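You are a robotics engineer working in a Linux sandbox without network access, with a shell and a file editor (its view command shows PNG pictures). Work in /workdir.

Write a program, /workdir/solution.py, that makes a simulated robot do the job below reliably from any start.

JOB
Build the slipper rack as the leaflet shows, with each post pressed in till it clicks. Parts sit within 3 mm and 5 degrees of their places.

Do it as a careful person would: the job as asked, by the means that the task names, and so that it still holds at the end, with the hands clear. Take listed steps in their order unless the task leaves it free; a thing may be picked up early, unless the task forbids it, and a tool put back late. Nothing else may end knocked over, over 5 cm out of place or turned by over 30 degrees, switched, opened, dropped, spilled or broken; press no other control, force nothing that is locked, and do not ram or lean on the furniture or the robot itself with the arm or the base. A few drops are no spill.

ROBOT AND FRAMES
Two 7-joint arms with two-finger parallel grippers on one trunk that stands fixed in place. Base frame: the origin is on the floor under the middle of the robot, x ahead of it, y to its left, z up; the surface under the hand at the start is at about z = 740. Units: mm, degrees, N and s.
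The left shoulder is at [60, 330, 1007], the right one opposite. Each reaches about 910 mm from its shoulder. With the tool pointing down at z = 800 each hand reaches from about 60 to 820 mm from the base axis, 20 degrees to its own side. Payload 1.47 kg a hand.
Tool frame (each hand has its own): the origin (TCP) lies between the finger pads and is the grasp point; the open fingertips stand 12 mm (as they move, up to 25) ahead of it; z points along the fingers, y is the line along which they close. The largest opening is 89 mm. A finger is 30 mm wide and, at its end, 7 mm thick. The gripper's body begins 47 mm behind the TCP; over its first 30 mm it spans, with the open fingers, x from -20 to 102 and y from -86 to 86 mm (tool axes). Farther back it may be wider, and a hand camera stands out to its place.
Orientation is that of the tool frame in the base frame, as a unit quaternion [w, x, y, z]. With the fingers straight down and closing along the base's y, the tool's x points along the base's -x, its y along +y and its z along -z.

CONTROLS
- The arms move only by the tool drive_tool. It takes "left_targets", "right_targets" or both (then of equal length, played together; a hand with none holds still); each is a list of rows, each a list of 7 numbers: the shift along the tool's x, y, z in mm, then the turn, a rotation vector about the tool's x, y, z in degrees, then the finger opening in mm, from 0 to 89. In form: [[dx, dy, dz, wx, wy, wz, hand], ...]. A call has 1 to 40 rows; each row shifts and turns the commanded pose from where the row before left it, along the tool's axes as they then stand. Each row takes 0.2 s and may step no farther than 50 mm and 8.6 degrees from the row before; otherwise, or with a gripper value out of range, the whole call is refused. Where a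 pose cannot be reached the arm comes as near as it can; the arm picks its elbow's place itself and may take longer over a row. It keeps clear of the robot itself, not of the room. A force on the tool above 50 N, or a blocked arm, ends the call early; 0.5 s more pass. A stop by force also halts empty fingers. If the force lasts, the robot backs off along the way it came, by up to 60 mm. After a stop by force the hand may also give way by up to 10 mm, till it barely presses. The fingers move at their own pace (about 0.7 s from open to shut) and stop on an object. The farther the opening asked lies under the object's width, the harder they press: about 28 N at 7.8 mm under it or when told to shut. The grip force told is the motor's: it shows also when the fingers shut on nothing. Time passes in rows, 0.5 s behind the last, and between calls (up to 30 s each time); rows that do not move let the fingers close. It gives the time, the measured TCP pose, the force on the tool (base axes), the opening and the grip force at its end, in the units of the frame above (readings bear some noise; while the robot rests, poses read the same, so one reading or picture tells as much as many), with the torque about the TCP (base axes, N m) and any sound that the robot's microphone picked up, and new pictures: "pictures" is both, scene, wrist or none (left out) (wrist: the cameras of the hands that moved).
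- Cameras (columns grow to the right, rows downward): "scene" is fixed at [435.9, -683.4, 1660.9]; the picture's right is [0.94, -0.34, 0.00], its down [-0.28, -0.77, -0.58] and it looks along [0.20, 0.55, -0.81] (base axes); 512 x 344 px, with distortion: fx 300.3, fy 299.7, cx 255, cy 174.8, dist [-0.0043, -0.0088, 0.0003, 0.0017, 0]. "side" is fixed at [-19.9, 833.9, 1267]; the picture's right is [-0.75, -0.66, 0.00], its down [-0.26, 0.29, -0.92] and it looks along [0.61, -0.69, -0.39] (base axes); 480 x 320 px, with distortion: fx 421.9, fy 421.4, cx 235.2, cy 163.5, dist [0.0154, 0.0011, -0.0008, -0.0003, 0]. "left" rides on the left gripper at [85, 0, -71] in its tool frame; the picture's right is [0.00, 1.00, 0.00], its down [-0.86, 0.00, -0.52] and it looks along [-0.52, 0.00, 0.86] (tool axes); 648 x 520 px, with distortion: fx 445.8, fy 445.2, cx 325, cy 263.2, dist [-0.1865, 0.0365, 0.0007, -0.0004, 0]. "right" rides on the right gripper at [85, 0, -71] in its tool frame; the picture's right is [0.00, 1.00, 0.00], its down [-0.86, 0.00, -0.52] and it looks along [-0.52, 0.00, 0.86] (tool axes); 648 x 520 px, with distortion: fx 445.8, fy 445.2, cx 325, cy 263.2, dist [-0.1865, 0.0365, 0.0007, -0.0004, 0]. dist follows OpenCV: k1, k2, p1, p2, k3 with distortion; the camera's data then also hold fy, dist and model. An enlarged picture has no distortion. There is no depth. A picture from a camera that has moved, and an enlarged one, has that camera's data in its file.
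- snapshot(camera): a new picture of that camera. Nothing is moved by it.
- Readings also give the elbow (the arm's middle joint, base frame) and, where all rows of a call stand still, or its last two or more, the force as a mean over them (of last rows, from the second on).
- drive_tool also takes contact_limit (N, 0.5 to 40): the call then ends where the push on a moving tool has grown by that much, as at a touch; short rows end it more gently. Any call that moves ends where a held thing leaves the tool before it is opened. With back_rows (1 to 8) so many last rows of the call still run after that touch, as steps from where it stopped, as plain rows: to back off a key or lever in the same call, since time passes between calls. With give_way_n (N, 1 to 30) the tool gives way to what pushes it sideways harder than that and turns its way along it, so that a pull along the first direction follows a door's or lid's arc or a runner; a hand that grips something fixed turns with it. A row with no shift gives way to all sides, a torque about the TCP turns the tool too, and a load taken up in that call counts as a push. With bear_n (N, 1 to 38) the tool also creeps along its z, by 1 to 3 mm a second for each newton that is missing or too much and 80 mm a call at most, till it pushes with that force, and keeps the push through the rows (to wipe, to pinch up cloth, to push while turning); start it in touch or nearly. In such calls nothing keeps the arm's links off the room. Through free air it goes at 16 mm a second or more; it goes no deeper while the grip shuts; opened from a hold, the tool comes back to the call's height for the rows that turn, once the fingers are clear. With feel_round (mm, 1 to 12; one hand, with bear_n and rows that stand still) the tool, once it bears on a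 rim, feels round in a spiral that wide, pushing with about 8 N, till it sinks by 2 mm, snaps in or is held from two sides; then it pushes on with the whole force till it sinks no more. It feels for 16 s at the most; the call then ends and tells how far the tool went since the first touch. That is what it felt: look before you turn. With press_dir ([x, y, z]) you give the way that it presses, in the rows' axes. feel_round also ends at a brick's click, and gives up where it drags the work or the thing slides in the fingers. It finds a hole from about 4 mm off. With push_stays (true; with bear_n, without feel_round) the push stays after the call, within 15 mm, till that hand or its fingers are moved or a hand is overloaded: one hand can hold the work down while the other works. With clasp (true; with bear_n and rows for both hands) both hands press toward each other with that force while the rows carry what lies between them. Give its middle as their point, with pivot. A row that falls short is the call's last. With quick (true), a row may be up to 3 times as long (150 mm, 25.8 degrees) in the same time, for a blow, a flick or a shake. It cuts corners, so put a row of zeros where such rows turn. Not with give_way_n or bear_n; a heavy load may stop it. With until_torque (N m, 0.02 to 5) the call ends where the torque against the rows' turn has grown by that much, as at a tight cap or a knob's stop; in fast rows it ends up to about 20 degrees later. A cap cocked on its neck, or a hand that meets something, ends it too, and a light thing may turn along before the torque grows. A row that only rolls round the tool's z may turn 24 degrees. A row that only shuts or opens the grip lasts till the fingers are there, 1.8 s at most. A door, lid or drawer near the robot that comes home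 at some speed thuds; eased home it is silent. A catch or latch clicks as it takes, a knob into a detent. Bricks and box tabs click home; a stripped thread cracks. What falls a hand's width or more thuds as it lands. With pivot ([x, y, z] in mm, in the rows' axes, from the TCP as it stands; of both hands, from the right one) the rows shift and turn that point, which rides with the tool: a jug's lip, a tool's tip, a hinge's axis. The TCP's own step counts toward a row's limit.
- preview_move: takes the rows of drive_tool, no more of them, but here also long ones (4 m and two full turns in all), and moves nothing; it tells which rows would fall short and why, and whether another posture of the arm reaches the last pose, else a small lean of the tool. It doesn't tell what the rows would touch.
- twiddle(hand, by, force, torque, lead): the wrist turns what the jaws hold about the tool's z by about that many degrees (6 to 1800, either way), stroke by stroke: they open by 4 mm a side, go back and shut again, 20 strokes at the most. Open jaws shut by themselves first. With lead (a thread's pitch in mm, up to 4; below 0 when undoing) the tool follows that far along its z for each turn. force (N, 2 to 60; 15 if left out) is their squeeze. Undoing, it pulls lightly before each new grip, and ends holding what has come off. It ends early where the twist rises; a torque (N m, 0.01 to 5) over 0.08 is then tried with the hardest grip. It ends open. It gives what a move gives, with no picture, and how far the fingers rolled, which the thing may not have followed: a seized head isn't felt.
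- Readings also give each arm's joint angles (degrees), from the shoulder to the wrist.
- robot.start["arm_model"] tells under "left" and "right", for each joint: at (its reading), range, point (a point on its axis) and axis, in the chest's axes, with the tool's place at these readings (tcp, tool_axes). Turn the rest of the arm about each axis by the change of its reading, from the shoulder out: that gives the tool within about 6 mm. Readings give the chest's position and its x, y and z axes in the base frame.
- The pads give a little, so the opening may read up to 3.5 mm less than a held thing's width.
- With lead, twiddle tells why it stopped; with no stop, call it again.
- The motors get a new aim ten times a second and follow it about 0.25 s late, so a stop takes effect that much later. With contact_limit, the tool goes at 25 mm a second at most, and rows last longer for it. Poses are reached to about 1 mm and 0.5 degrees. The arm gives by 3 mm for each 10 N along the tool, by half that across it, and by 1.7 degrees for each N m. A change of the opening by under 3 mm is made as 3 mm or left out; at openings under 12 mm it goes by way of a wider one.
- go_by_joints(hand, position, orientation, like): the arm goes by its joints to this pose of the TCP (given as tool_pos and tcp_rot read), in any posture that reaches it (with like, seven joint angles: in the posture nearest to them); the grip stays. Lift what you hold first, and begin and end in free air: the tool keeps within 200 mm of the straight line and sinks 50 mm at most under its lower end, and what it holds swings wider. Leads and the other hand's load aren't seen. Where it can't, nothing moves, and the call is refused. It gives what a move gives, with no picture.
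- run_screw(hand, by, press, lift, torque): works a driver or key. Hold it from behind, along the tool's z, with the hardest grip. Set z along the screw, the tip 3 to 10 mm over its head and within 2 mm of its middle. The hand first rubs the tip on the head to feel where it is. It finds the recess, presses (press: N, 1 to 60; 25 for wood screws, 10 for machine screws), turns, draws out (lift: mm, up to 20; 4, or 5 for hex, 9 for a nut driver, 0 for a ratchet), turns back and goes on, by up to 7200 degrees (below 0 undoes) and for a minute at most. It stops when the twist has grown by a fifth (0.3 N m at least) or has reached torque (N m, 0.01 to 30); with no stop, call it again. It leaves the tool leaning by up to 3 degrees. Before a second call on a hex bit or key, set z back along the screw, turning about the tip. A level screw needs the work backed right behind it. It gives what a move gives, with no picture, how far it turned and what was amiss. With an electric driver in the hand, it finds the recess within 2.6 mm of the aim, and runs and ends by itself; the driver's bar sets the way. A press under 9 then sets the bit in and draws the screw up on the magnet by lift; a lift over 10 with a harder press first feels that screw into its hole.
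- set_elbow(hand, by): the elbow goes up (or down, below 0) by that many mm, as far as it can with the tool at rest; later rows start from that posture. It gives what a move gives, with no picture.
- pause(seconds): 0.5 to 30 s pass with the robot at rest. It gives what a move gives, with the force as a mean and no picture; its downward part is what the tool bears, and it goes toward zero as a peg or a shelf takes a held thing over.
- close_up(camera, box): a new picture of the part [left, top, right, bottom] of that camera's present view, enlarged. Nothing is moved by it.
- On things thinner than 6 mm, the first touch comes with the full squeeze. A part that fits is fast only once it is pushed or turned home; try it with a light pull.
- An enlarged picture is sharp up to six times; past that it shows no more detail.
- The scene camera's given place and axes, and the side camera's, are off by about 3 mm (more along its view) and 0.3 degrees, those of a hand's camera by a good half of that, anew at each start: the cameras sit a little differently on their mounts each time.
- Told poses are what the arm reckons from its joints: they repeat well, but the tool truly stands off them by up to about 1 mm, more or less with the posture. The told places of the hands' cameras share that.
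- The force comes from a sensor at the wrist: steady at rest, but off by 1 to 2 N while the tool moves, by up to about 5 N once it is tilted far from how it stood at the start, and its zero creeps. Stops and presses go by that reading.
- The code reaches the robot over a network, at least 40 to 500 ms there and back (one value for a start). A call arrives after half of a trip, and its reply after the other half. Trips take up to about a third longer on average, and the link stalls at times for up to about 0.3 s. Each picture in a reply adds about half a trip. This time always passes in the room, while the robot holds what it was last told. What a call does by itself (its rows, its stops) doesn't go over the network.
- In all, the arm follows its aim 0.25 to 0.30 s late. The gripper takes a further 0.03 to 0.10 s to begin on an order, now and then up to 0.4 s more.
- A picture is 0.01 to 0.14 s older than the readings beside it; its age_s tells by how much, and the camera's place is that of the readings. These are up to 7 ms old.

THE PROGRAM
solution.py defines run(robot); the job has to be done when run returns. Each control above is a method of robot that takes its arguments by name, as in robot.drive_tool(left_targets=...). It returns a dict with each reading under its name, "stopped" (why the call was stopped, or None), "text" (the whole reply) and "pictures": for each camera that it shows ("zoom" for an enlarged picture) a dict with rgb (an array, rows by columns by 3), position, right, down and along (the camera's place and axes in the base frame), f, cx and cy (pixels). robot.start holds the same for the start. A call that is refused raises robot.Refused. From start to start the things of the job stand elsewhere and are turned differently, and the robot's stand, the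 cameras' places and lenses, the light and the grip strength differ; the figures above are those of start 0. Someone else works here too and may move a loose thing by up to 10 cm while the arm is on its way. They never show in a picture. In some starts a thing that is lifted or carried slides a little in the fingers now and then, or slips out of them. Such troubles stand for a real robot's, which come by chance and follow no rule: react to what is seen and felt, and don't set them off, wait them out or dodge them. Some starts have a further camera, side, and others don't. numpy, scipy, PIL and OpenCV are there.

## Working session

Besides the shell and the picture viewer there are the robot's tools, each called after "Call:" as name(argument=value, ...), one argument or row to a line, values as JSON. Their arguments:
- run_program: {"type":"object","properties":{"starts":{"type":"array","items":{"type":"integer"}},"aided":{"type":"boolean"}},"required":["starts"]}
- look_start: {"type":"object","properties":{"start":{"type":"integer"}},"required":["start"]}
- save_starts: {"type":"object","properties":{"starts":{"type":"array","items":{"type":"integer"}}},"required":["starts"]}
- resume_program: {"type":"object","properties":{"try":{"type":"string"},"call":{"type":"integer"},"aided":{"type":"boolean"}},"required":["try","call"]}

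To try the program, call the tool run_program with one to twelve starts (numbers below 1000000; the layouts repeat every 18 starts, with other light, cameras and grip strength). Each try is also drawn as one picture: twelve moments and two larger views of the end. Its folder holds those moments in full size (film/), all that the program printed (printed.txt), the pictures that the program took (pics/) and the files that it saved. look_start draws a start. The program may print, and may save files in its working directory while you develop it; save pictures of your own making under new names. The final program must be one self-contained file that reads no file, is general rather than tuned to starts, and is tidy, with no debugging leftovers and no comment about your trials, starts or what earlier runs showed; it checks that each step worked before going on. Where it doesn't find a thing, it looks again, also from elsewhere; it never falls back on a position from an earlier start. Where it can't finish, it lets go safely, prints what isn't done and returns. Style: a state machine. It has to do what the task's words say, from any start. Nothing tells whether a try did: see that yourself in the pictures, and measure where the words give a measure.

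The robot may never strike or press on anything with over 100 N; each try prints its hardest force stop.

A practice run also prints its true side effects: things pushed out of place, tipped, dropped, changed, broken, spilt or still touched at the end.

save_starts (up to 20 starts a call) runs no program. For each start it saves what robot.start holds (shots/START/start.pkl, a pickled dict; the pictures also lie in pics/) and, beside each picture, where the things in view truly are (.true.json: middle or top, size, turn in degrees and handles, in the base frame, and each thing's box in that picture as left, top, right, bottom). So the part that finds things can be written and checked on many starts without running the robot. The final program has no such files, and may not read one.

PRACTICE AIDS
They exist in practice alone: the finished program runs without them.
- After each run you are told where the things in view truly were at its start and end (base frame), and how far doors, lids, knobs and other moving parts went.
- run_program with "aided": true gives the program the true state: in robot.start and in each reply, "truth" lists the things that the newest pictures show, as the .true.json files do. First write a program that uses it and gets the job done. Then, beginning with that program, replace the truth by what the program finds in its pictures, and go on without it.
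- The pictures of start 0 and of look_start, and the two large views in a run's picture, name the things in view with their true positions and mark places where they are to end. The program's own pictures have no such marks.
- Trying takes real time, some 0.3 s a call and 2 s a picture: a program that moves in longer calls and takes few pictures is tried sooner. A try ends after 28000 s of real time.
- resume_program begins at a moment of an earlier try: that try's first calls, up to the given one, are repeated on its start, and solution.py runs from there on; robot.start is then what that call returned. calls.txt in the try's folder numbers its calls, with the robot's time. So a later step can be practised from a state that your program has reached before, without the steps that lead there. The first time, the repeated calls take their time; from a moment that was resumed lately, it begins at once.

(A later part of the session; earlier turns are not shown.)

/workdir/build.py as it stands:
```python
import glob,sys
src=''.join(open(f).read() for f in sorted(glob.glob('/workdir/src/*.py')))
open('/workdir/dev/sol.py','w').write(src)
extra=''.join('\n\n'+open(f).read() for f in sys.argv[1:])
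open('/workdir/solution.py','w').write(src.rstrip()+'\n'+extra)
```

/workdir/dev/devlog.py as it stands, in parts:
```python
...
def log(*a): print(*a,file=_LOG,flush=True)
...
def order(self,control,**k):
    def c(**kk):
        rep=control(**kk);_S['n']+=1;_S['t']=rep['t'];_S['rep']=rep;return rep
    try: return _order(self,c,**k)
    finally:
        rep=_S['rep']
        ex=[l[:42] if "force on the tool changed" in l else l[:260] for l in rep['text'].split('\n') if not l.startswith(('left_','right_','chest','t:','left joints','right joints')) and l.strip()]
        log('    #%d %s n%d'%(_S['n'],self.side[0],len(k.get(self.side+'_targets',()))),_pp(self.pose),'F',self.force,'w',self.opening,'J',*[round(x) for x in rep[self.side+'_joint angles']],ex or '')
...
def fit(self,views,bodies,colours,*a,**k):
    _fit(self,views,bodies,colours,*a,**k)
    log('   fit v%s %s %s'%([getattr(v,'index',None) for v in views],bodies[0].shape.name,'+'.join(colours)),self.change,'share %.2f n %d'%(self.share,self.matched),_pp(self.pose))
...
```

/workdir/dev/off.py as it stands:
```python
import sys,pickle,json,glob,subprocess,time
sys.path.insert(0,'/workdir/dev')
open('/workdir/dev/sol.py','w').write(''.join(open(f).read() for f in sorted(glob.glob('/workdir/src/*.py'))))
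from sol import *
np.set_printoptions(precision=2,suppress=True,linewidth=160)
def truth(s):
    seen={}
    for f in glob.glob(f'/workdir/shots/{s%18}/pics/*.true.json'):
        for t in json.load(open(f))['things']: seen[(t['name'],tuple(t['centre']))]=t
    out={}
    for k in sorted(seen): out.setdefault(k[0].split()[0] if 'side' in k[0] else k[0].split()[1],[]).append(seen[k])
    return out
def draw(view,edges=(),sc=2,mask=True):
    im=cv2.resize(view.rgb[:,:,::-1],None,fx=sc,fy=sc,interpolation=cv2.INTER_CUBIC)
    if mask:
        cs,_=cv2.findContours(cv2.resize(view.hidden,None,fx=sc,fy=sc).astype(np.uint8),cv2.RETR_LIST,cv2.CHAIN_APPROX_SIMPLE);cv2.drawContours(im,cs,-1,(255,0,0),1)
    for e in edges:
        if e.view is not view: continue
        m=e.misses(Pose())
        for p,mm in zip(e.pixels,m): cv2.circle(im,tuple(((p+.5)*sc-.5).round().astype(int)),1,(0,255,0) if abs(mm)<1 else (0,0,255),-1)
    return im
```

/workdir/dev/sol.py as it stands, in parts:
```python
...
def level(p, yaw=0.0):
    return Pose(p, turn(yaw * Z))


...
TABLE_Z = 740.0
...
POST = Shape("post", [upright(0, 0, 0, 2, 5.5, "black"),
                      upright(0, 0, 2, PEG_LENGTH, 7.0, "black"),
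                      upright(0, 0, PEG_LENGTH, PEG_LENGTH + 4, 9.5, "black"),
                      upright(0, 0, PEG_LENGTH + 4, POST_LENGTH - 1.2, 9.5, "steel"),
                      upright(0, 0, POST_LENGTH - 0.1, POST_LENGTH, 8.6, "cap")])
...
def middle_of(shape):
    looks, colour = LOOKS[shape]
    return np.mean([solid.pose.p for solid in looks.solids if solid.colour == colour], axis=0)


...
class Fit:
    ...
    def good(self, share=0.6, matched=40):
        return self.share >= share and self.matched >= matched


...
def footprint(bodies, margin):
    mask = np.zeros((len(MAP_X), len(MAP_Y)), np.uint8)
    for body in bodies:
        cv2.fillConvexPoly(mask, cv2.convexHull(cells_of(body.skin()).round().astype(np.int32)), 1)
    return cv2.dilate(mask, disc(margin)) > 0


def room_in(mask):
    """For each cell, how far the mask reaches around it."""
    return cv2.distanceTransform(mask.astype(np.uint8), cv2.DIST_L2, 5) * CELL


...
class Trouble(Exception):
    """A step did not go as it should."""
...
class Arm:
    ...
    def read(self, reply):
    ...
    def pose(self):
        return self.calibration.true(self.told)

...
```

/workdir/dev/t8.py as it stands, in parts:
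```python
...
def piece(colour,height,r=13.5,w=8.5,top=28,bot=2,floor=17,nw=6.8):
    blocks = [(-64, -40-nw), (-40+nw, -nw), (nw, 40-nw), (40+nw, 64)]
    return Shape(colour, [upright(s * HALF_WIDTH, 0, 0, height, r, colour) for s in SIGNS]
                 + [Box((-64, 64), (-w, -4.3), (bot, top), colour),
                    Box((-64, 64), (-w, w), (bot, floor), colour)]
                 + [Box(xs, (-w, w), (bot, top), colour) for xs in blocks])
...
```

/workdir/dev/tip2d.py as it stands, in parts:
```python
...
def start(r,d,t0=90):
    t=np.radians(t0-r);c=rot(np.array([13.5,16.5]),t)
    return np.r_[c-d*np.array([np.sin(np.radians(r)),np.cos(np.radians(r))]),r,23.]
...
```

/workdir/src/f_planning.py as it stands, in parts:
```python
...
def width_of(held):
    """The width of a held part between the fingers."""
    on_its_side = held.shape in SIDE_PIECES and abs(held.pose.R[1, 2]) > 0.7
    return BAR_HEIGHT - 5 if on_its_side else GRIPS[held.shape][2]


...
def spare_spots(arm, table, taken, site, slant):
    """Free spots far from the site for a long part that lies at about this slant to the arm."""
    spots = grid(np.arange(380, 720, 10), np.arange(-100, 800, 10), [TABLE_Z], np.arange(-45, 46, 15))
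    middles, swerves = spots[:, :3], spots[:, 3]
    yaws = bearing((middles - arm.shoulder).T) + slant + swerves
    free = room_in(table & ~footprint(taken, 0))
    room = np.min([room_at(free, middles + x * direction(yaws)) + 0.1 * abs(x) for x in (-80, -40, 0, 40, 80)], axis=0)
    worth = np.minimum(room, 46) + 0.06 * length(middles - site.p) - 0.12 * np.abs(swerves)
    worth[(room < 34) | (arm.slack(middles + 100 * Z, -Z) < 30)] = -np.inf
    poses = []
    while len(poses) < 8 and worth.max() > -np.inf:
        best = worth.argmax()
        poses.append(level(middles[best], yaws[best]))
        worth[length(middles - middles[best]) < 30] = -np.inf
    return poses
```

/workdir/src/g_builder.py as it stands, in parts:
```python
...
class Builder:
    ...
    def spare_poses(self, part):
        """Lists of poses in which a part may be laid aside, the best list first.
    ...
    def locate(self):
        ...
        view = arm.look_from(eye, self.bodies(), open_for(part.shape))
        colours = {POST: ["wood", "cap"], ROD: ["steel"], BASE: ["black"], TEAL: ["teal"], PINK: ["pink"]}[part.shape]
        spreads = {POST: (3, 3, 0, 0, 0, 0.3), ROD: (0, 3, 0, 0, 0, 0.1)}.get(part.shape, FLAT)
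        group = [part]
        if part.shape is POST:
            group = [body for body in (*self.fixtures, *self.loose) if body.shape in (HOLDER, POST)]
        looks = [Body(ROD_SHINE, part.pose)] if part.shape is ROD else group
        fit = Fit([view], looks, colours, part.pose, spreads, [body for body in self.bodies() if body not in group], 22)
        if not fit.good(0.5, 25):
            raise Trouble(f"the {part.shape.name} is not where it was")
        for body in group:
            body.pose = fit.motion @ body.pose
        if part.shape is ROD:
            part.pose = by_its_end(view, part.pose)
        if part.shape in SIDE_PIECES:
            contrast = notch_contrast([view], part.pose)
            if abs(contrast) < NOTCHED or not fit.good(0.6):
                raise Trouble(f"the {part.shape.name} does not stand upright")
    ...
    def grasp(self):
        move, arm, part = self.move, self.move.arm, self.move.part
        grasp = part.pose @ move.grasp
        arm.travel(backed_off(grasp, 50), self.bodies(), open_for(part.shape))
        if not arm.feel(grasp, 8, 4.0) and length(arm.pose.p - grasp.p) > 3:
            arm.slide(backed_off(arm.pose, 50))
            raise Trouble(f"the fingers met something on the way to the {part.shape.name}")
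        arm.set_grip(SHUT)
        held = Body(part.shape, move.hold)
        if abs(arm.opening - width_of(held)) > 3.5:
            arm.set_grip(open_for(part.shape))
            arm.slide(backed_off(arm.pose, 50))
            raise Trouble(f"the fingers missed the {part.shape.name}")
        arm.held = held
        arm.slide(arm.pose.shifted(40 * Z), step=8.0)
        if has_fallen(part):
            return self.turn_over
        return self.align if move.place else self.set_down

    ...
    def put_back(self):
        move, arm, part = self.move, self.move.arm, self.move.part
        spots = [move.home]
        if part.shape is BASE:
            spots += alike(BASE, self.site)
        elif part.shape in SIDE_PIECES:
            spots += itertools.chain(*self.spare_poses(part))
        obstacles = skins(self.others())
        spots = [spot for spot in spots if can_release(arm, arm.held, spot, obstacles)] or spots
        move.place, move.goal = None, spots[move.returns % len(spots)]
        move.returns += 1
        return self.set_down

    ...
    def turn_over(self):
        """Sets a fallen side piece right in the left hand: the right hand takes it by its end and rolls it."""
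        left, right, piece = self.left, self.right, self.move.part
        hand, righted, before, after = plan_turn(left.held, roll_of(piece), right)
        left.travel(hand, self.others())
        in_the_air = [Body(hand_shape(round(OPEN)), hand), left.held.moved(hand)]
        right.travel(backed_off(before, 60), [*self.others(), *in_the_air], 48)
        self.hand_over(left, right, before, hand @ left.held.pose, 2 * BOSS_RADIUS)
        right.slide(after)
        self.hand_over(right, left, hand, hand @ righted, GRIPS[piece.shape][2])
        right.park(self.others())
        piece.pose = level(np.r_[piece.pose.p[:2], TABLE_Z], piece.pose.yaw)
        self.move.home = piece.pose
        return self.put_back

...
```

```bash
cd /workdir
python - <<'E'
def sub(f,a,b,n=1):
    s=open(f).read();assert s.count(a)>=1,(f,a);open(f,'w').write(s.replace(a,b) if n==0 else s.replace(a,b,n))
f='src/g_builder.py'
sub(f,'''        piece.pose = level(np.r_[piece.pose.p[:2], TABLE_Z], piece.pose.yaw)
        self.move.home = piece.pose
''','''        self.move.home = piece.pose = level(np.r_[(piece.pose @ middle_of(piece.shape))[:2], TABLE_Z], piece.pose.yaw)
''')
sub(f,'''            spots += itertools.chain(*self.spare_poses(part))
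''','''            spare = list(itertools.chain(*self.spare_poses(part)))
            spots = spare + spots if part in self.strays else spots + spare
''')
sub(f,'''        if not fit.good(0.5, 25):
            raise Trouble(f"the {part.shape.name} is not where it was")''','''        if not fit.good(0.4 if part.shape is POST else 0.5, 25):
            raise Trouble(f"the {part.shape.name} is not where it was")''')
sub(f,"abs(arm.opening - width_of(held)) > 3.5","abs(arm.opening - width_of(held)) > (5 if part in self.strays else 3.5)")
sub('src/f_planning.py',"free = room_in(table & ~footprint(taken, 0))","free = room_in((room_in(table) > 12) & ~footprint(taken, 0))")
E
cat > dev/drop.py <<'E'
# ---- forced drops ----
import random
_D={'rng':None,'left':0,'count':None,'held':False}
_P={'pink':0.45,'teal':0.25,'rod':0.15,'post':0.1,'base':0.2}
_call=Arm.call
def call(self,steps,**o):
    if _D['rng'] is None:
        _D['rng']=random.Random(str(self.robot.start['pictures']['scene']['position']) if self.robot.start.get('pictures') else 1);_D['left']=3
    r=_D['rng']
    if _S['state']=='grasp' and self.held and not _D['held']:
        _D['count']=r.randint(2,25) if _D['left'] and r.random()<_P[self.held.shape.name] else None
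    if _S['state']=='grasp': _D['held']=bool(self.held)
    if self.held and _D['count'] is not None and not o.get('contact_limit') and not o.get('bear_n'):
        if _D['count']<len(steps):
            k=min(_D['count'],36);_D['count']=None;_D['left']-=1
            rows=[[*map(float,s),0.0] for s in steps[:k+2]]+[[0.0]*7]*2
            rows=[list(x) for x in rows]
            for x in rows[k:k+3]: x[6]=self.opening+10
            log('   DROP',self.held.shape.name,'in',_S['state'])
            held,self.held=self.held,None
            self.order(self.robot.drive_tool,**{self.side+'_targets':rows})
            self.held=held
            return self.order(self.robot.drive_tool,**{self.side+'_targets':[[0.0]*7]})
        _D['count']-=len(steps)
    return _call(self,steps,**o)
Arm.call=call
E
python build.py dev/devlog.py dev/drop.py; cat dev/t5.py | head -50; time python dev/t5.py 2>&1 | tail -30
```

```text
from off import *
class Rob:
    start={s+k:v for s in('left','right') for k,v in(('_tcp_rot',[0,1,0,0]),('_tool_pos',[400,0,1100]),('_contact_force',[0,0,0]),('_gripper_width',89),('_joint angles',[0]*7))}
def world(s):
    T=truth(s);b=Builder(Rob());x0=T['rod'][0]['centre'][0];dy=round((min(r['centre'][1] for r in T['rod'])+394)/50)*50
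    b.table=(MAP_X[:,None]>x0-218)&(MAP_Y[None]>dy-620)&(MAP_Y[None]<dy+680)&(MAP_X[:,None]<1090)
    t=T['base'][0];b.base=Body(BASE,level([*t['centre'][:2],740],t['yaw']))
    h=Body(HOLDER,level((x0+120,dy+345,740),90));c=Body(CRADLE,level((x0,dy-295,740)))
    b.fixtures=[h,c,Body(Shape('leaflet',[Box((0,200),(-210,210),(0,270))]),level((x0+225,dy-63,740)))]
    b.loose=[Body(S,level([*t['centre'][:2],740],t['yaw']-90)) for S,k in((TEAL,'teal'),(PINK,'pink')) for t in T[k]]+[Body(POST,h.pose@Pose(p)) for p in HOLDER_SLOTS]+[Body(ROD,c.pose@Pose(p)) for p in CRADLE_SLOTS]
    b.calibrated=True;return b
if __name__=='__main__':
  ims=[]
  for s in map(int,sys.argv[1:] or range(18)):
    b=world(s);state=b.arrange;line='';t0=time.time();n=0
    try:
        while state!=b.inspect and n<80:
            n+=1;state=state()
            if state==b.locate:
                m=b.move;g=m.part.pose@m.grasp;goal=b.base.pose@m.goal if m.place else m.goal;r=goal@m.hold.inverse()
                line+=' %s%s%d/%d'%('' if m.place else '*',m.part.shape.name[:2],m.arm.strain(g),m.arm.strain(r))
                m.part.pose=goal
                if m.place:
                    b.loose.remove(m.part);b.built[m.place]=m.part;m.arm.told=r;plan_press(m.arm,m.part,b.bodies())
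                elif m.part is b.base: pass
                state=b.choose if b.built else b.arrange
                if len(b.built)==1 and m.place:
                    im=(footprint(b.bodies(),0)*120+b.table*100).astype(np.uint8)[::-1,::-1][100:];ims.append(cv2.resize(im,None,fx=.4,fy=.4,interpolation=cv2.INTER_AREA))
    except Trouble as e: line+=' TROUBLE '+str(e)
    print(s,b.site and (b.site.p[:2],round(b.site.yaw)),'%.0fs'%(time.time()-t0),line,flush=True)
  while len(ims)%3: ims.append(ims[0]*0)
  cv2.imwrite('v/a.png',np.vstack([np.hstack(ims[i:i+3]) for i in range(0,len(ims),3)]))
Traceback (most recent call last):
  File "/workdir/dev/t5.py", line 18, in <module>
    n+=1;state=state()
               ~~~~~^^
  File "/workdir/dev/sol.py", line 1583, in find_rack
    move, arm = self.move, self.use(self.move.arm)
                           ~~~~~~~~^^^^^^^^^^^^^^^
  File "/workdir/dev/sol.py", line 1403, in use
    (self.right if arm is self.left else self.left).park(self.bodies())
    ~~~~~~~~~~~~~~~~~~~~~~~~~~~~~~~~~~~~~~~~~~~~~~~~~~~~^^^^^^^^^^^^^^^
  File "/workdir/dev/sol.py", line 1134, in park
    self.cross(goal, bodies)
    ~~~~~~~~~~^^^^^^^^^^^^^^
  File "/workdir/dev/sol.py", line 1122, in cross
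    if not self.follow(poses, settle=1):
           ~~~~~~~~~~~^^^^^^^^^^^^^^^^^
  File "/workdir/dev/sol.py", line 1072, in follow
    self.call(steps[first:first + ROWS_IN_CALL], **options)
    ~~~~~~~~~^^^^^^^^^^^^^^^^^^^^^^^^^^^^^^^^^^^^^^^^^^^^^^
  File "/workdir/dev/sol.py", line 1008, in call
    return self.order(self.robot.drive_tool, **{f"{self.side}_targets": rows}, **options)
                      ^^^^^^^^^^^^^^^^^^^^^
AttributeError: 'Rob' object has no attribute 'drive_tool'
real	0m1.344s
user	0m1.264s
sys	0m0.264s
```

```bash
cd /workdir; sed -i 's/if state==b.locate:/if state in (b.locate,b.find_rack):/' dev/t5.py; nproc; for g in "0 1 2 3 4 5" "6 7 8 9 10 11" "12 13 14 15 16 17"; do (OMP_NUM_THREADS=1 python dev/t5.py $g > /tmp/t5_${g:0:2}.txt 2>&1 &) ; done; sleep 100; cat /tmp/t5_*.txt | cut -c1-260
```

```text
2
12 (array([460., 154.]), 90) 1s  *te1/3 *ba1/1 po0/0 po0/0 po10/0 po2/0 te6/0 te3/0 ro0/0 ro0/0 ro0/0 po0/0 po0/0 po0/0 po0/0 pi0/10 *pi36/4 pi3/0 ro15/10 ro0/5 ro0/0
13 (array([476.,  42.]), 84) 1s  *te1/1 *ba1/1 po0/0 po0/0 po0/0 po0/0 te1/0 te10/10 ro0/0 ro0/0 ro0/0 po0/0 po0/0 po0/0 po0/11 pi1/0 pi1/0 ro0/0 ro0/0 ro0/0
14 (array([516., 122.]), 90) 1s  *ba1/1 po2/0 po10/0 po0/0 po0/0 te1/0 te1/0 ro0/6 ro0/0 ro0/0 po10/10 po11/10 po15/10 po21/10 pi2/0 pi4/0 ro15/22 ro0/14 ro0/0
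15 (array([516.,  50.]), 90) 1s  *ba1/1 po0/0 po0/0 po0/0 po0/8 te1/0 te1/0 ro0/0 ro0/1 ro0/1 po12/10 po10/10 po10/10 po10/10 pi1/0 pi30/30 ro0/0 ro0/1 ro0/4
16 (array([516.,  10.]), 90) 2s  *ba0/1 po10/10 po0/0 po0/0 po0/0 te1/0 te1/0 ro0/1 ro0/1 ro0/1 po20/20 po12/10 po10/10 po10/10 pi11/10 pi1/0 ro0/1 ro0/1 ro0/1
17 (array([524.,  34.]), 72) 1s  *ba1/1 po0/0 po0/0 po0/0 po0/1 te3/0 te1/0 ro12/0 ro0/0 ro0/0 po0/0 po0/0 po0/0 po10/10 pi1/0 pi1/0 ro0/0 ro0/0 ro0/0bash: /tmp/t5_${g:0:2}.txt: ambiguous redirect
bash: /tmp/t5_${g:0:2}.txt: ambiguous redirect
```

```bash
cd /workdir; python dev/t5.py 0 1 2 3 4 5 6 7 8 9 10 11 | cut -c1-220; python build.py dev/devlog.py dev/drop.py
```

```text
0 (array([516.,  66.]), 90) 2s  *te1/1 *te1/1 *pi1/0 *ba25/11 po5/2 po0/0 po0/0 po10/10 te1/0 te1/0 ro0/1 ro0/0 ro0/0 po22/10 po0/0 po17/10 po10/10 pi0/10 pi0/0 ro0/10 ro0/0 ro0/0
1 (array([460.,  58.]), 90) 1s  *te1/4 *ba1/1 po0/0 po0/0 po0/0 po0/0 te1/0 te9/0 ro0/0 ro0/0 ro0/0 po0/0 po0/0 po0/0 po0/1 pi8/0 pi13/19 ro0/0 ro0/0 ro0/0
2 (array([460., 130.]), 90) 1s  *ba1/1 po0/0 po10/0 po0/0 po0/0 te1/0 te1/0 ro0/0 ro0/0 ro0/0 po0/0 po0/0 po0/0 po2/0 pi4/0 pi1/0 ro0/0 ro0/0 ro0/11
3 (array([516., 154.]), 90) 2s  *te0/1 *ba0/1 po2/0 po10/0 po0/0 po0/0 te1/0 te1/0 ro10/10 ro0/1 ro0/0 po10/10 po11/10 po15/10 po21/10 pi2/0 pi5/0 ro23/23 ro15/16 ro0/10
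4 (array([484.,  50.]), 90) 1s  *ba0/1 po0/0 po0/0 po0/0 po0/0 te1/0 te1/0 ro0/0 ro0/0 ro0/1 po0/0 po0/0 po0/0 po0/16 pi1/0 pi13/9 ro0/0 ro0/0 ro0/1
5 (array([516.,  58.]), 90) 1s  *pi0/3 *ba1/1 po0/0 po0/0 po0/0 po12/10 te1/0 te3/0 ro0/0 ro0/0 ro0/1 po0/0 po10/10 po10/10 po10/10 pi13/0 pi3/0 ro0/0 ro0/0 ro0/7
6 (array([516.,  18.]), 66) 1s  *pi0/1 *ba1/1 po0/0 po0/0 po0/0 po0/0 te1/0 te1/0 ro0/0 ro0/0 ro0/0 po0/0 po0/0 po0/0 po10/10 pi6/0 pi3/0 ro0/0 ro0/0 ro0/0
7 (array([516.,  82.]), 90) 1s  *ba1/1 po2/0 po0/0 po20/10 po0/0 te1/0 te1/0 ro0/0 ro0/0 ro0/1 po0/0 po10/10 po10/10 po10/10 pi1/0 *pi33/1 pi1/0 ro0/0 ro0/0 ro0/16
8 (array([548.,  42.]), 48) 1s  *ba1/1 po0/0 po0/0 po0/9 po0/0 te1/0 te1/0 ro0/0 ro0/0 ro0/0 po0/0 po0/0 po10/10 po0/0 pi1/0 *pi35/1 pi1/0 ro0/1 ro0/0 ro0/0
9 (array([516.,  66.]), 90) 2s  *te0/1 *pi1/0 *pi1/0 *ba13/11 po0/0 po5/0 po10/10 po0/2 te0/0 te1/0 ro0/0 ro0/0 ro0/1 po0/0 po22/10 po17/10 po10/10 pi9/0 pi9/0 ro0/0 ro0/0 ro0/10
10 (array([516.,  98.]), 90) 1s  *ba0/1 po2/0 po0/0 po0/0 po20/10 te1/0 te7/0 ro0/0 ro0/0 ro0/0 po10/10 po0/0 po10/10 po10/10 pi1/0 *pi48/31 pi1/0 ro15/13 ro0/3 ro0/0
11 (array([460.,  34.]), 90) 1s  *ba1/1 po0/0 po0/0 po0/0 po0/0 te1/0 te1/0 ro0/0 ro0/0 ro0/1 po0/0 po0/0 po0/0 po0/12 pi1/0 pi1/0 ro0/0 ro0/0 ro0/1
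```

Call:
run_program(
  starts=[1,2,4,6,7,12],
)

```text
start 1: the program ran to its end; ended at 1722 s after 691 calls; force stops 0; side effects: none; picture: runs/028_start1/film.png
truly, at the start (base frame, mm): rack base middle [600.0, 58.0, 753.0], turned -96.0 degrees; teal side piece middle [405.0, 366.0, 761.0], turned -7.0 degrees; teal side piece middle [438.0, 96.0, 761.0], turned 164.0 degrees; shelf rod middle [575.0, -196.0, 762.0], turned 90.0 degrees; shelf rod middle [575.0, -234.0, 762.0], turned 90.0 degrees; shelf rod middle [575.0, -276.0, 762.0], turned 90.0 degrees; pink side piece middle [548.0, 333.0, 754.0], turned 40.0 degrees; pink side piece middle [774.0, 475.0, 754.0], turned -98.0 degrees; shelf rod middle [575.0, -316.0, 762.0], turned 90.0 degrees; shelf rod middle [575.0, -354.0, 762.0], turned 90.0 degrees; shelf rod middle [575.0, -394.0, 762.0], turned 90.0 degrees; rack post middle [670.0, 420.0, 799.0], turned -90.0 degrees; rack post middle [670.0, 370.0, 799.0], turned -90.0 degrees; rack post middle [670.0, 320.0, 799.0], turned -90.0 degrees; rack post middle [670.0, 270.0, 799.0], turned -90.0 degrees; rack post middle [720.0, 420.0, 799.0], turned -90.0 degrees
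truly, at the end (base frame, mm): rack base middle [466.0, 57.0, 753.0], turned -90.0 degrees; teal side piece middle [466.0, -94.0, 862.0], turned 90.0 degrees; teal side piece middle [466.0, 207.0, 862.0], turned -90.0 degrees; shelf rod middle [509.0, 57.0, 865.0], turned -180.0 degrees; shelf rod middle [466.0, 56.0, 865.0], turned -180.0 degrees; shelf rod middle [424.0, 57.0, 865.0], turned -180.0 degrees; pink side piece middle [548.0, 333.0, 754.0], turned 40.0 degrees; pink side piece middle [774.0, 475.0, 754.0], turned -98.0 degrees; shelf rod middle [575.0, -316.0, 762.0], turned 90.0 degrees; shelf rod middle [575.0, -354.0, 762.0], turned 90.0 degrees; shelf rod middle [575.0, -394.0, 762.0], turned 90.0 degrees; rack post middle [542.0, -93.0, 805.0], turned -175.0 degrees; rack post middle [541.0, 207.0, 805.0], turned -150.0 degrees; rack post middle [391.0, -94.0, 922.0], turned -149.0 degrees; rack post middle [392.0, -93.0, 805.0], turned -90.0 degrees; rack post middle [699.0, 376.0, 770.0], turned -12.0 degrees
Trouble: the post slipped out of the fingers.
Trouble: the fingers missed the post.
Trouble: no post can be taken to its place.
Trouble: the fingers missed the post.
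Trouble: no post can be taken to its place.
Trouble: the fingers missed the post.
Trouble: the fingers missed the post.
Trouble: no post can be taken to its place.
Trouble: the fingers missed the post.
Trouble: the base is not to be seen.
Trouble: no post can be taken to its place.
Trouble: the fingers missed the post.
Trouble: the base is not to be seen.
Not done: 1 x post not in place, 3 x rod not in place, 2 x pink not in place.

start 2: the program ran to its end; ended at 870 s after 363 calls; force stops 0; side effects: none; picture: runs/028_start2/film.png
truly, at the start (base frame, mm): rack base middle [635.0, 129.0, 753.0], turned -107.0 degrees; teal side piece middle [606.0, 621.0, 761.0], turned 67.0 degrees; teal side piece middle [507.0, 434.0, 761.0], turned -12.0 degrees; shelf rod middle [575.0, -96.0, 762.0], turned 90.0 degrees; shelf rod middle [575.0, -134.0, 762.0], turned 90.0 degrees; shelf rod middle [575.0, -176.0, 762.0], turned 90.0 degrees; pink side piece middle [418.0, 476.0, 754.0], turned 15.0 degrees; pink side piece middle [613.0, 425.0, 754.0], turned 167.0 degrees; shelf rod middle [575.0, -216.0, 762.0], turned 90.0 degrees; shelf rod middle [575.0, -254.0, 762.0], turned 90.0 degrees; shelf rod middle [575.0, -294.0, 762.0], turned 90.0 degrees; rack post middle [670.0, 520.0, 799.0], turned -90.0 degrees; rack post middle [670.0, 470.0, 799.0], turned -90.0 degrees; rack post middle [670.0, 420.0, 799.0], turned -90.0 degrees; rack post middle [670.0, 370.0, 799.0], turned -90.0 degrees; rack post middle [720.0, 520.0, 799.0], turned -90.0 degrees
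truly, at the end (base frame, mm): rack base middle [468.0, 137.0, 753.0], turned -91.0 degrees; teal side piece middle [469.0, 288.0, 862.0], turned -91.0 degrees; teal side piece middle [466.0, -12.0, 862.0], turned 89.0 degrees; shelf rod middle [539.0, -64.0, 761.0], turned -62.0 degrees; shelf rod middle [576.0, -134.0, 762.0], turned 90.0 degrees; shelf rod middle [575.0, -176.0, 762.0], turned 90.0 degrees; pink side piece middle [418.0, 476.0, 754.0], turned 15.0 degrees; pink side piece middle [613.0, 425.0, 754.0], turned 167.0 degrees; shelf rod middle [575.0, -216.0, 762.0], turned 90.0 degrees; shelf rod middle [575.0, -254.0, 762.0], turned 90.0 degrees; shelf rod middle [575.0, -294.0, 762.0], turned 90.0 degrees; rack post middle [541.0, -13.0, 805.0], turned -170.0 degrees; rack post middle [544.0, 287.0, 805.0], turned -151.0 degrees; rack post middle [394.0, 288.0, 805.0], turned -150.0 degrees; rack post middle [670.0, 370.0, 799.0], turned -90.0 degrees; rack post middle [391.0, -12.0, 805.0], turned 161.0 degrees
Trouble: the teal slipped out of the fingers.
Trouble: the rod slipped out of the fingers.
Trouble: the fingers met something on the way to the rod.
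Trouble: the fingers missed the rod.
Trouble: the fingers met something on the way to the rod.
Trouble: the right hand has no free way.
Trouble: something is under the rod.
Trouble: something is under the rod.
Not done: 4 x post not in place, 6 x rod not in place, 2 x pink not in place.

start 4: the program ran to its end; ended at 1329 s after 588 calls; force stops 0; side effects: none; picture: runs/028_start4/film.png
truly, at the start (base frame, mm): rack base middle [574.0, 60.0, 753.0], turned -28.0 degrees; teal side piece middle [426.0, 357.0, 761.0], turned -4.0 degrees; teal side piece middle [523.0, 342.0, 761.0], turned -18.0 degrees; shelf rod middle [575.0, -196.0, 762.0], turned 90.0 degrees; shelf rod middle [575.0, -234.0, 762.0], turned 90.0 degrees; shelf rod middle [575.0, -276.0, 762.0], turned 90.0 degrees; pink side piece middle [727.0, 542.0, 754.0], turned -108.0 degrees; pink side piece middle [609.0, 362.0, 754.0], turned -9.0 degrees; shelf rod middle [575.0, -316.0, 762.0], turned 90.0 degrees; shelf rod middle [575.0, -354.0, 762.0], turned 90.0 degrees; shelf rod middle [575.0, -394.0, 762.0], turned 90.0 degrees; rack post middle [670.0, 420.0, 799.0], turned -90.0 degrees; rack post middle [670.0, 370.0, 799.0], turned -90.0 degrees; rack post middle [670.0, 320.0, 799.0], turned -90.0 degrees; rack post middle [670.0, 270.0, 799.0], turned -90.0 degrees; rack post middle [720.0, 420.0, 799.0], turned -90.0 degrees
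truly, at the end (base frame, mm): rack base middle [477.0, 49.0, 753.0], turned -90.0 degrees; teal side piece middle [477.0, -101.0, 862.0], turned 90.0 degrees; teal side piece middle [477.0, 199.0, 862.0], turned -90.0 degrees; shelf rod middle [519.0, 48.0, 865.0], turned -180.0 degrees; shelf rod middle [477.0, 49.0, 865.0], turned -180.0 degrees; shelf rod middle [435.0, 49.0, 865.0], turned -180.0 degrees; pink side piece middle [477.0, -101.0, 972.0], turned 90.0 degrees; pink side piece middle [476.0, 199.0, 972.0], turned -90.0 degrees; shelf rod middle [519.0, 50.0, 982.0], turned -180.0 degrees; shelf rod middle [476.0, 50.0, 982.0], turned -180.0 degrees; shelf rod middle [434.0, 48.0, 982.0], turned -180.0 degrees; rack post middle [401.0, 199.0, 805.0], turned -110.0 degrees; rack post middle [402.0, -101.0, 805.0], turned 170.0 degrees; rack post middle [552.0, -101.0, 805.0], turned -90.0 degrees; rack post middle [551.0, 199.0, 805.0], turned -90.0 degrees; rack post middle [402.0, 198.0, 922.0], turned -110.0 degrees
Trouble: the teal slipped out of the fingers.
Trouble: the teal slipped out of the fingers.
Trouble: the pink slipped out of the fingers.
The rack is built.

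start 6: the program ran to its end; ended at 1245 s after 539 calls; force stops 0; side effects: none; picture: runs/028_start6/film.png
truly, at the start (base frame, mm): rack base middle [580.0, -3.0, 753.0], turned -90.0 degrees; teal side piece middle [405.0, 317.0, 761.0], turned 179.0 degrees; teal side piece middle [458.0, 382.0, 761.0], turned 6.0 degrees; shelf rod middle [575.0, -246.0, 762.0], turned 90.0 degrees; shelf rod middle [575.0, -284.0, 762.0], turned 90.0 degrees; shelf rod middle [575.0, -326.0, 762.0], turned 90.0 degrees; pink side piece middle [576.0, 357.0, 754.0], turned 154.0 degrees; pink side piece middle [432.0, 70.0, 754.0], turned -172.0 degrees; shelf rod middle [575.0, -366.0, 762.0], turned 90.0 degrees; shelf rod middle [575.0, -404.0, 762.0], turned 90.0 degrees; shelf rod middle [575.0, -444.0, 762.0], turned 90.0 degrees; rack post middle [670.0, 370.0, 799.0], turned -90.0 degrees; rack post middle [670.0, 320.0, 799.0], turned -90.0 degrees; rack post middle [670.0, 270.0, 799.0], turned -90.0 degrees; rack post middle [670.0, 220.0, 799.0], turned -90.0 degrees; rack post middle [720.0, 370.0, 799.0], turned -90.0 degrees
truly, at the end (base frame, mm): rack base middle [468.0, 8.0, 753.0], turned -90.0 degrees; teal side piece middle [468.0, -142.0, 862.0], turned 90.0 degrees; teal side piece middle [468.0, 158.0, 862.0], turned -90.0 degrees; shelf rod middle [510.0, 8.0, 865.0], turned -180.0 degrees; shelf rod middle [468.0, 8.0, 865.0], turned -180.0 degrees; shelf rod middle [425.0, 9.0, 865.0], turned 180.0 degrees; pink side piece middle [576.0, 357.0, 754.0], turned 154.0 degrees; pink side piece middle [712.0, 509.0, 754.0], turned -150.0 degrees; shelf rod middle [575.0, -366.0, 762.0], turned 90.0 degrees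; shelf rod middle [575.0, -404.0, 762.0], turned 90.0 degrees; shelf rod middle [575.0, -444.0, 762.0], turned 90.0 degrees; rack post middle [393.0, -142.0, 805.0], turned 170.0 degrees; rack post middle [543.0, 158.0, 805.0], turned -78.0 degrees; rack post middle [579.0, 436.0, 750.0], turned 122.0 degrees; rack post middle [543.0, -142.0, 805.0], turned -90.0 degrees; rack post middle [720.0, 370.0, 799.0], turned -90.0 degrees
Trouble: the teal is not where it was.
Trouble: the rod slipped out of the fingers.
Trouble: the post slipped out of the fingers.
Trouble: the rack is not where it was.
Trouble: the rack is not where it was.
Trouble: the rack is not where it was.
Trouble: the post slipped out of the fingers.
Not done: 4 x post not in place, 3 x rod not in place, 2 x pink not in place.

start 7: the program ran to its end; ended at 1292 s after 528 calls; force stops 0; side effects: none; picture: runs/028_start7/film.png
truly, at the start (base frame, mm): rack base middle [581.0, 98.0, 753.0], turned -109.0 degrees; teal side piece middle [478.0, 446.0, 761.0], turned 7.0 degrees; teal side piece middle [663.0, 474.0, 761.0], turned -175.0 degrees; shelf rod middle [625.0, -146.0, 762.0], turned 90.0 degrees; shelf rod middle [625.0, -184.0, 762.0], turned 90.0 degrees; shelf rod middle [625.0, -226.0, 762.0], turned 90.0 degrees; pink side piece middle [569.0, 397.0, 754.0], turned -2.0 degrees; pink side piece middle [866.0, 420.0, 754.0], turned 0.0 degrees; shelf rod middle [625.0, -266.0, 762.0], turned 90.0 degrees; shelf rod middle [625.0, -304.0, 762.0], turned 90.0 degrees; shelf rod middle [625.0, -344.0, 762.0], turned 90.0 degrees; rack post middle [720.0, 470.0, 799.0], turned -90.0 degrees; rack post middle [720.0, 420.0, 799.0], turned -90.0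 degrees; rack post middle [720.0, 370.0, 799.0], turned -90.0 degrees; rack post middle [720.0, 320.0, 799.0], turned -90.0 degrees; rack post middle [770.0, 470.0, 799.0], turned -90.0 degrees
truly, at the end (base frame, mm): rack base middle [514.0, 89.0, 753.0], turned -90.0 degrees; teal side piece middle [514.0, 107.0, 764.0], turned -96.0 degrees; teal side piece middle [515.0, -61.0, 862.0], turned 90.0 degrees; shelf rod middle [625.0, -146.0, 762.0], turned 90.0 degrees; shelf rod middle [625.0, -184.0, 762.0], turned 90.0 degrees; shelf rod middle [625.0, -226.0, 762.0], turned 90.0 degrees; pink side piece middle [563.0, 400.0, 754.0], turned -13.0 degrees; pink side piece middle [866.0, 420.0, 754.0], turned 0.0 degrees; shelf rod middle [625.0, -266.0, 762.0], turned 90.0 degrees; shelf rod middle [625.0, -304.0, 762.0], turned 90.0 degrees; shelf rod middle [625.0, -344.0, 762.0], turned 90.0 degrees; rack post middle [590.0, -61.0, 805.0], turned -169.0 degrees; rack post middle [588.0, 239.0, 805.0], turned 61.0 degrees; rack post middle [438.0, 239.0, 805.0], turned -149.0 degrees; rack post middle [720.0, 320.0, 799.0], turned -90.0 degrees; rack post middle [440.0, -61.0, 805.0], turned 177.0 degrees
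Trouble: the post slipped out of the fingers.
Trouble: the teal slipped out of the fingers.
Trouble: the pink slipped out of the fingers.
Trouble: the teal slipped out of the fingers.
Trouble: no teal can be taken to its place.
Trouble: no teal can be taken to its place.
Trouble: no teal can be taken to its place.
Trouble: no teal can be taken to its place.
Trouble: no teal can be taken to its place.
Trouble: no teal can be taken to its place.
Trouble: no teal can be taken to its place.
Trouble: no teal can be taken to its place.
Trouble: no teal can be taken to its place.
Trouble: no teal can be taken to its place.
Trouble: no teal can be taken to its place.
Not done: 4 x post not in place, 6 x rod not in place, 1 x teal not in place, 2 x pink not in place.

start 12: the program ran to its end; ended at 1754 s after 609 calls; force stops 0; side effects: none; picture: runs/028_start12/film.png
truly, at the start (base frame, mm): rack base middle [637.0, 158.0, 753.0], turned 81.0 degrees; teal side piece middle [432.0, 196.0, 761.0], turned -42.0 degrees; teal side piece middle [606.0, 542.0, 761.0], turned -7.0 degrees; shelf rod middle [575.0, -96.0, 762.0], turned 90.0 degrees; shelf rod middle [575.0, -134.0, 762.0], turned 90.0 degrees; shelf rod middle [575.0, -176.0, 762.0], turned 90.0 degrees; pink side piece middle [475.0, 535.0, 754.0], turned -93.0 degrees; pink side piece middle [845.0, 421.0, 754.0], turned 26.0 degrees; shelf rod middle [575.0, -216.0, 762.0], turned 90.0 degrees; shelf rod middle [575.0, -254.0, 762.0], turned 90.0 degrees; shelf rod middle [575.0, -294.0, 762.0], turned 90.0 degrees; rack post middle [670.0, 520.0, 799.0], turned -90.0 degrees; rack post middle [670.0, 470.0, 799.0], turned -90.0 degrees; rack post middle [670.0, 420.0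, 799.0], turned -90.0 degrees; rack post middle [670.0, 370.0, 799.0], turned -90.0 degrees; rack post middle [720.0, 520.0, 799.0], turned -90.0 degrees
truly, at the end (base frame, mm): rack base middle [469.0, 152.0, 753.0], turned 90.0 degrees; teal side piece middle [659.0, 662.0, 761.0], turned 29.0 degrees; teal side piece middle [573.0, 387.0, 761.0], turned 33.0 degrees; shelf rod middle [575.0, -96.0, 762.0], turned 90.0 degrees; shelf rod middle [575.0, -134.0, 762.0], turned 90.0 degrees; shelf rod middle [575.0, -176.0, 762.0], turned 90.0 degrees; pink side piece middle [475.0, 535.0, 754.0], turned -93.0 degrees; pink side piece middle [845.0, 421.0, 754.0], turned 26.0 degrees; shelf rod middle [575.0, -216.0, 762.0], turned 90.0 degrees; shelf rod middle [575.0, -254.0, 762.0], turned 90.0 degrees; shelf rod middle [575.0, -294.0, 762.0], turned 90.0 degrees; rack post middle [544.0, 2.0, 805.0], turned -170.0 degrees; rack post middle [394.0, 2.0, 805.0], turned -170.0 degrees; rack post middle [394.0, 302.0, 805.0], turned -130.0 degrees; rack post middle [670.0, 370.0, 799.0], turned -90.0 degrees; rack post middle [544.0, 302.0, 805.0], turned -130.0 degrees
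Trouble: the teal is not where it was.
Trouble: the teal does not stand upright.
Trouble: the teal is not where it was.
Trouble: the teal is not where it was.
Trouble: the teal does not stand upright.
Trouble: the teal does not stand upright.
Trouble: the teal does not stand upright.
Trouble: the teal does not stand upright.
Trouble: the teal is not where it was.
Trouble: the robot refused a move (it found no way there; nothing moved).
Trouble: the post slipped out of the fingers.
Trouble: the teal slipped out of the fingers.
Trouble: the fingers missed the post.
Trouble: it is not clear how the post lies.
Not done: 4 x post not in place, 6 x rod not in place, 2 x teal not in place, 2 x pink not in place.
```

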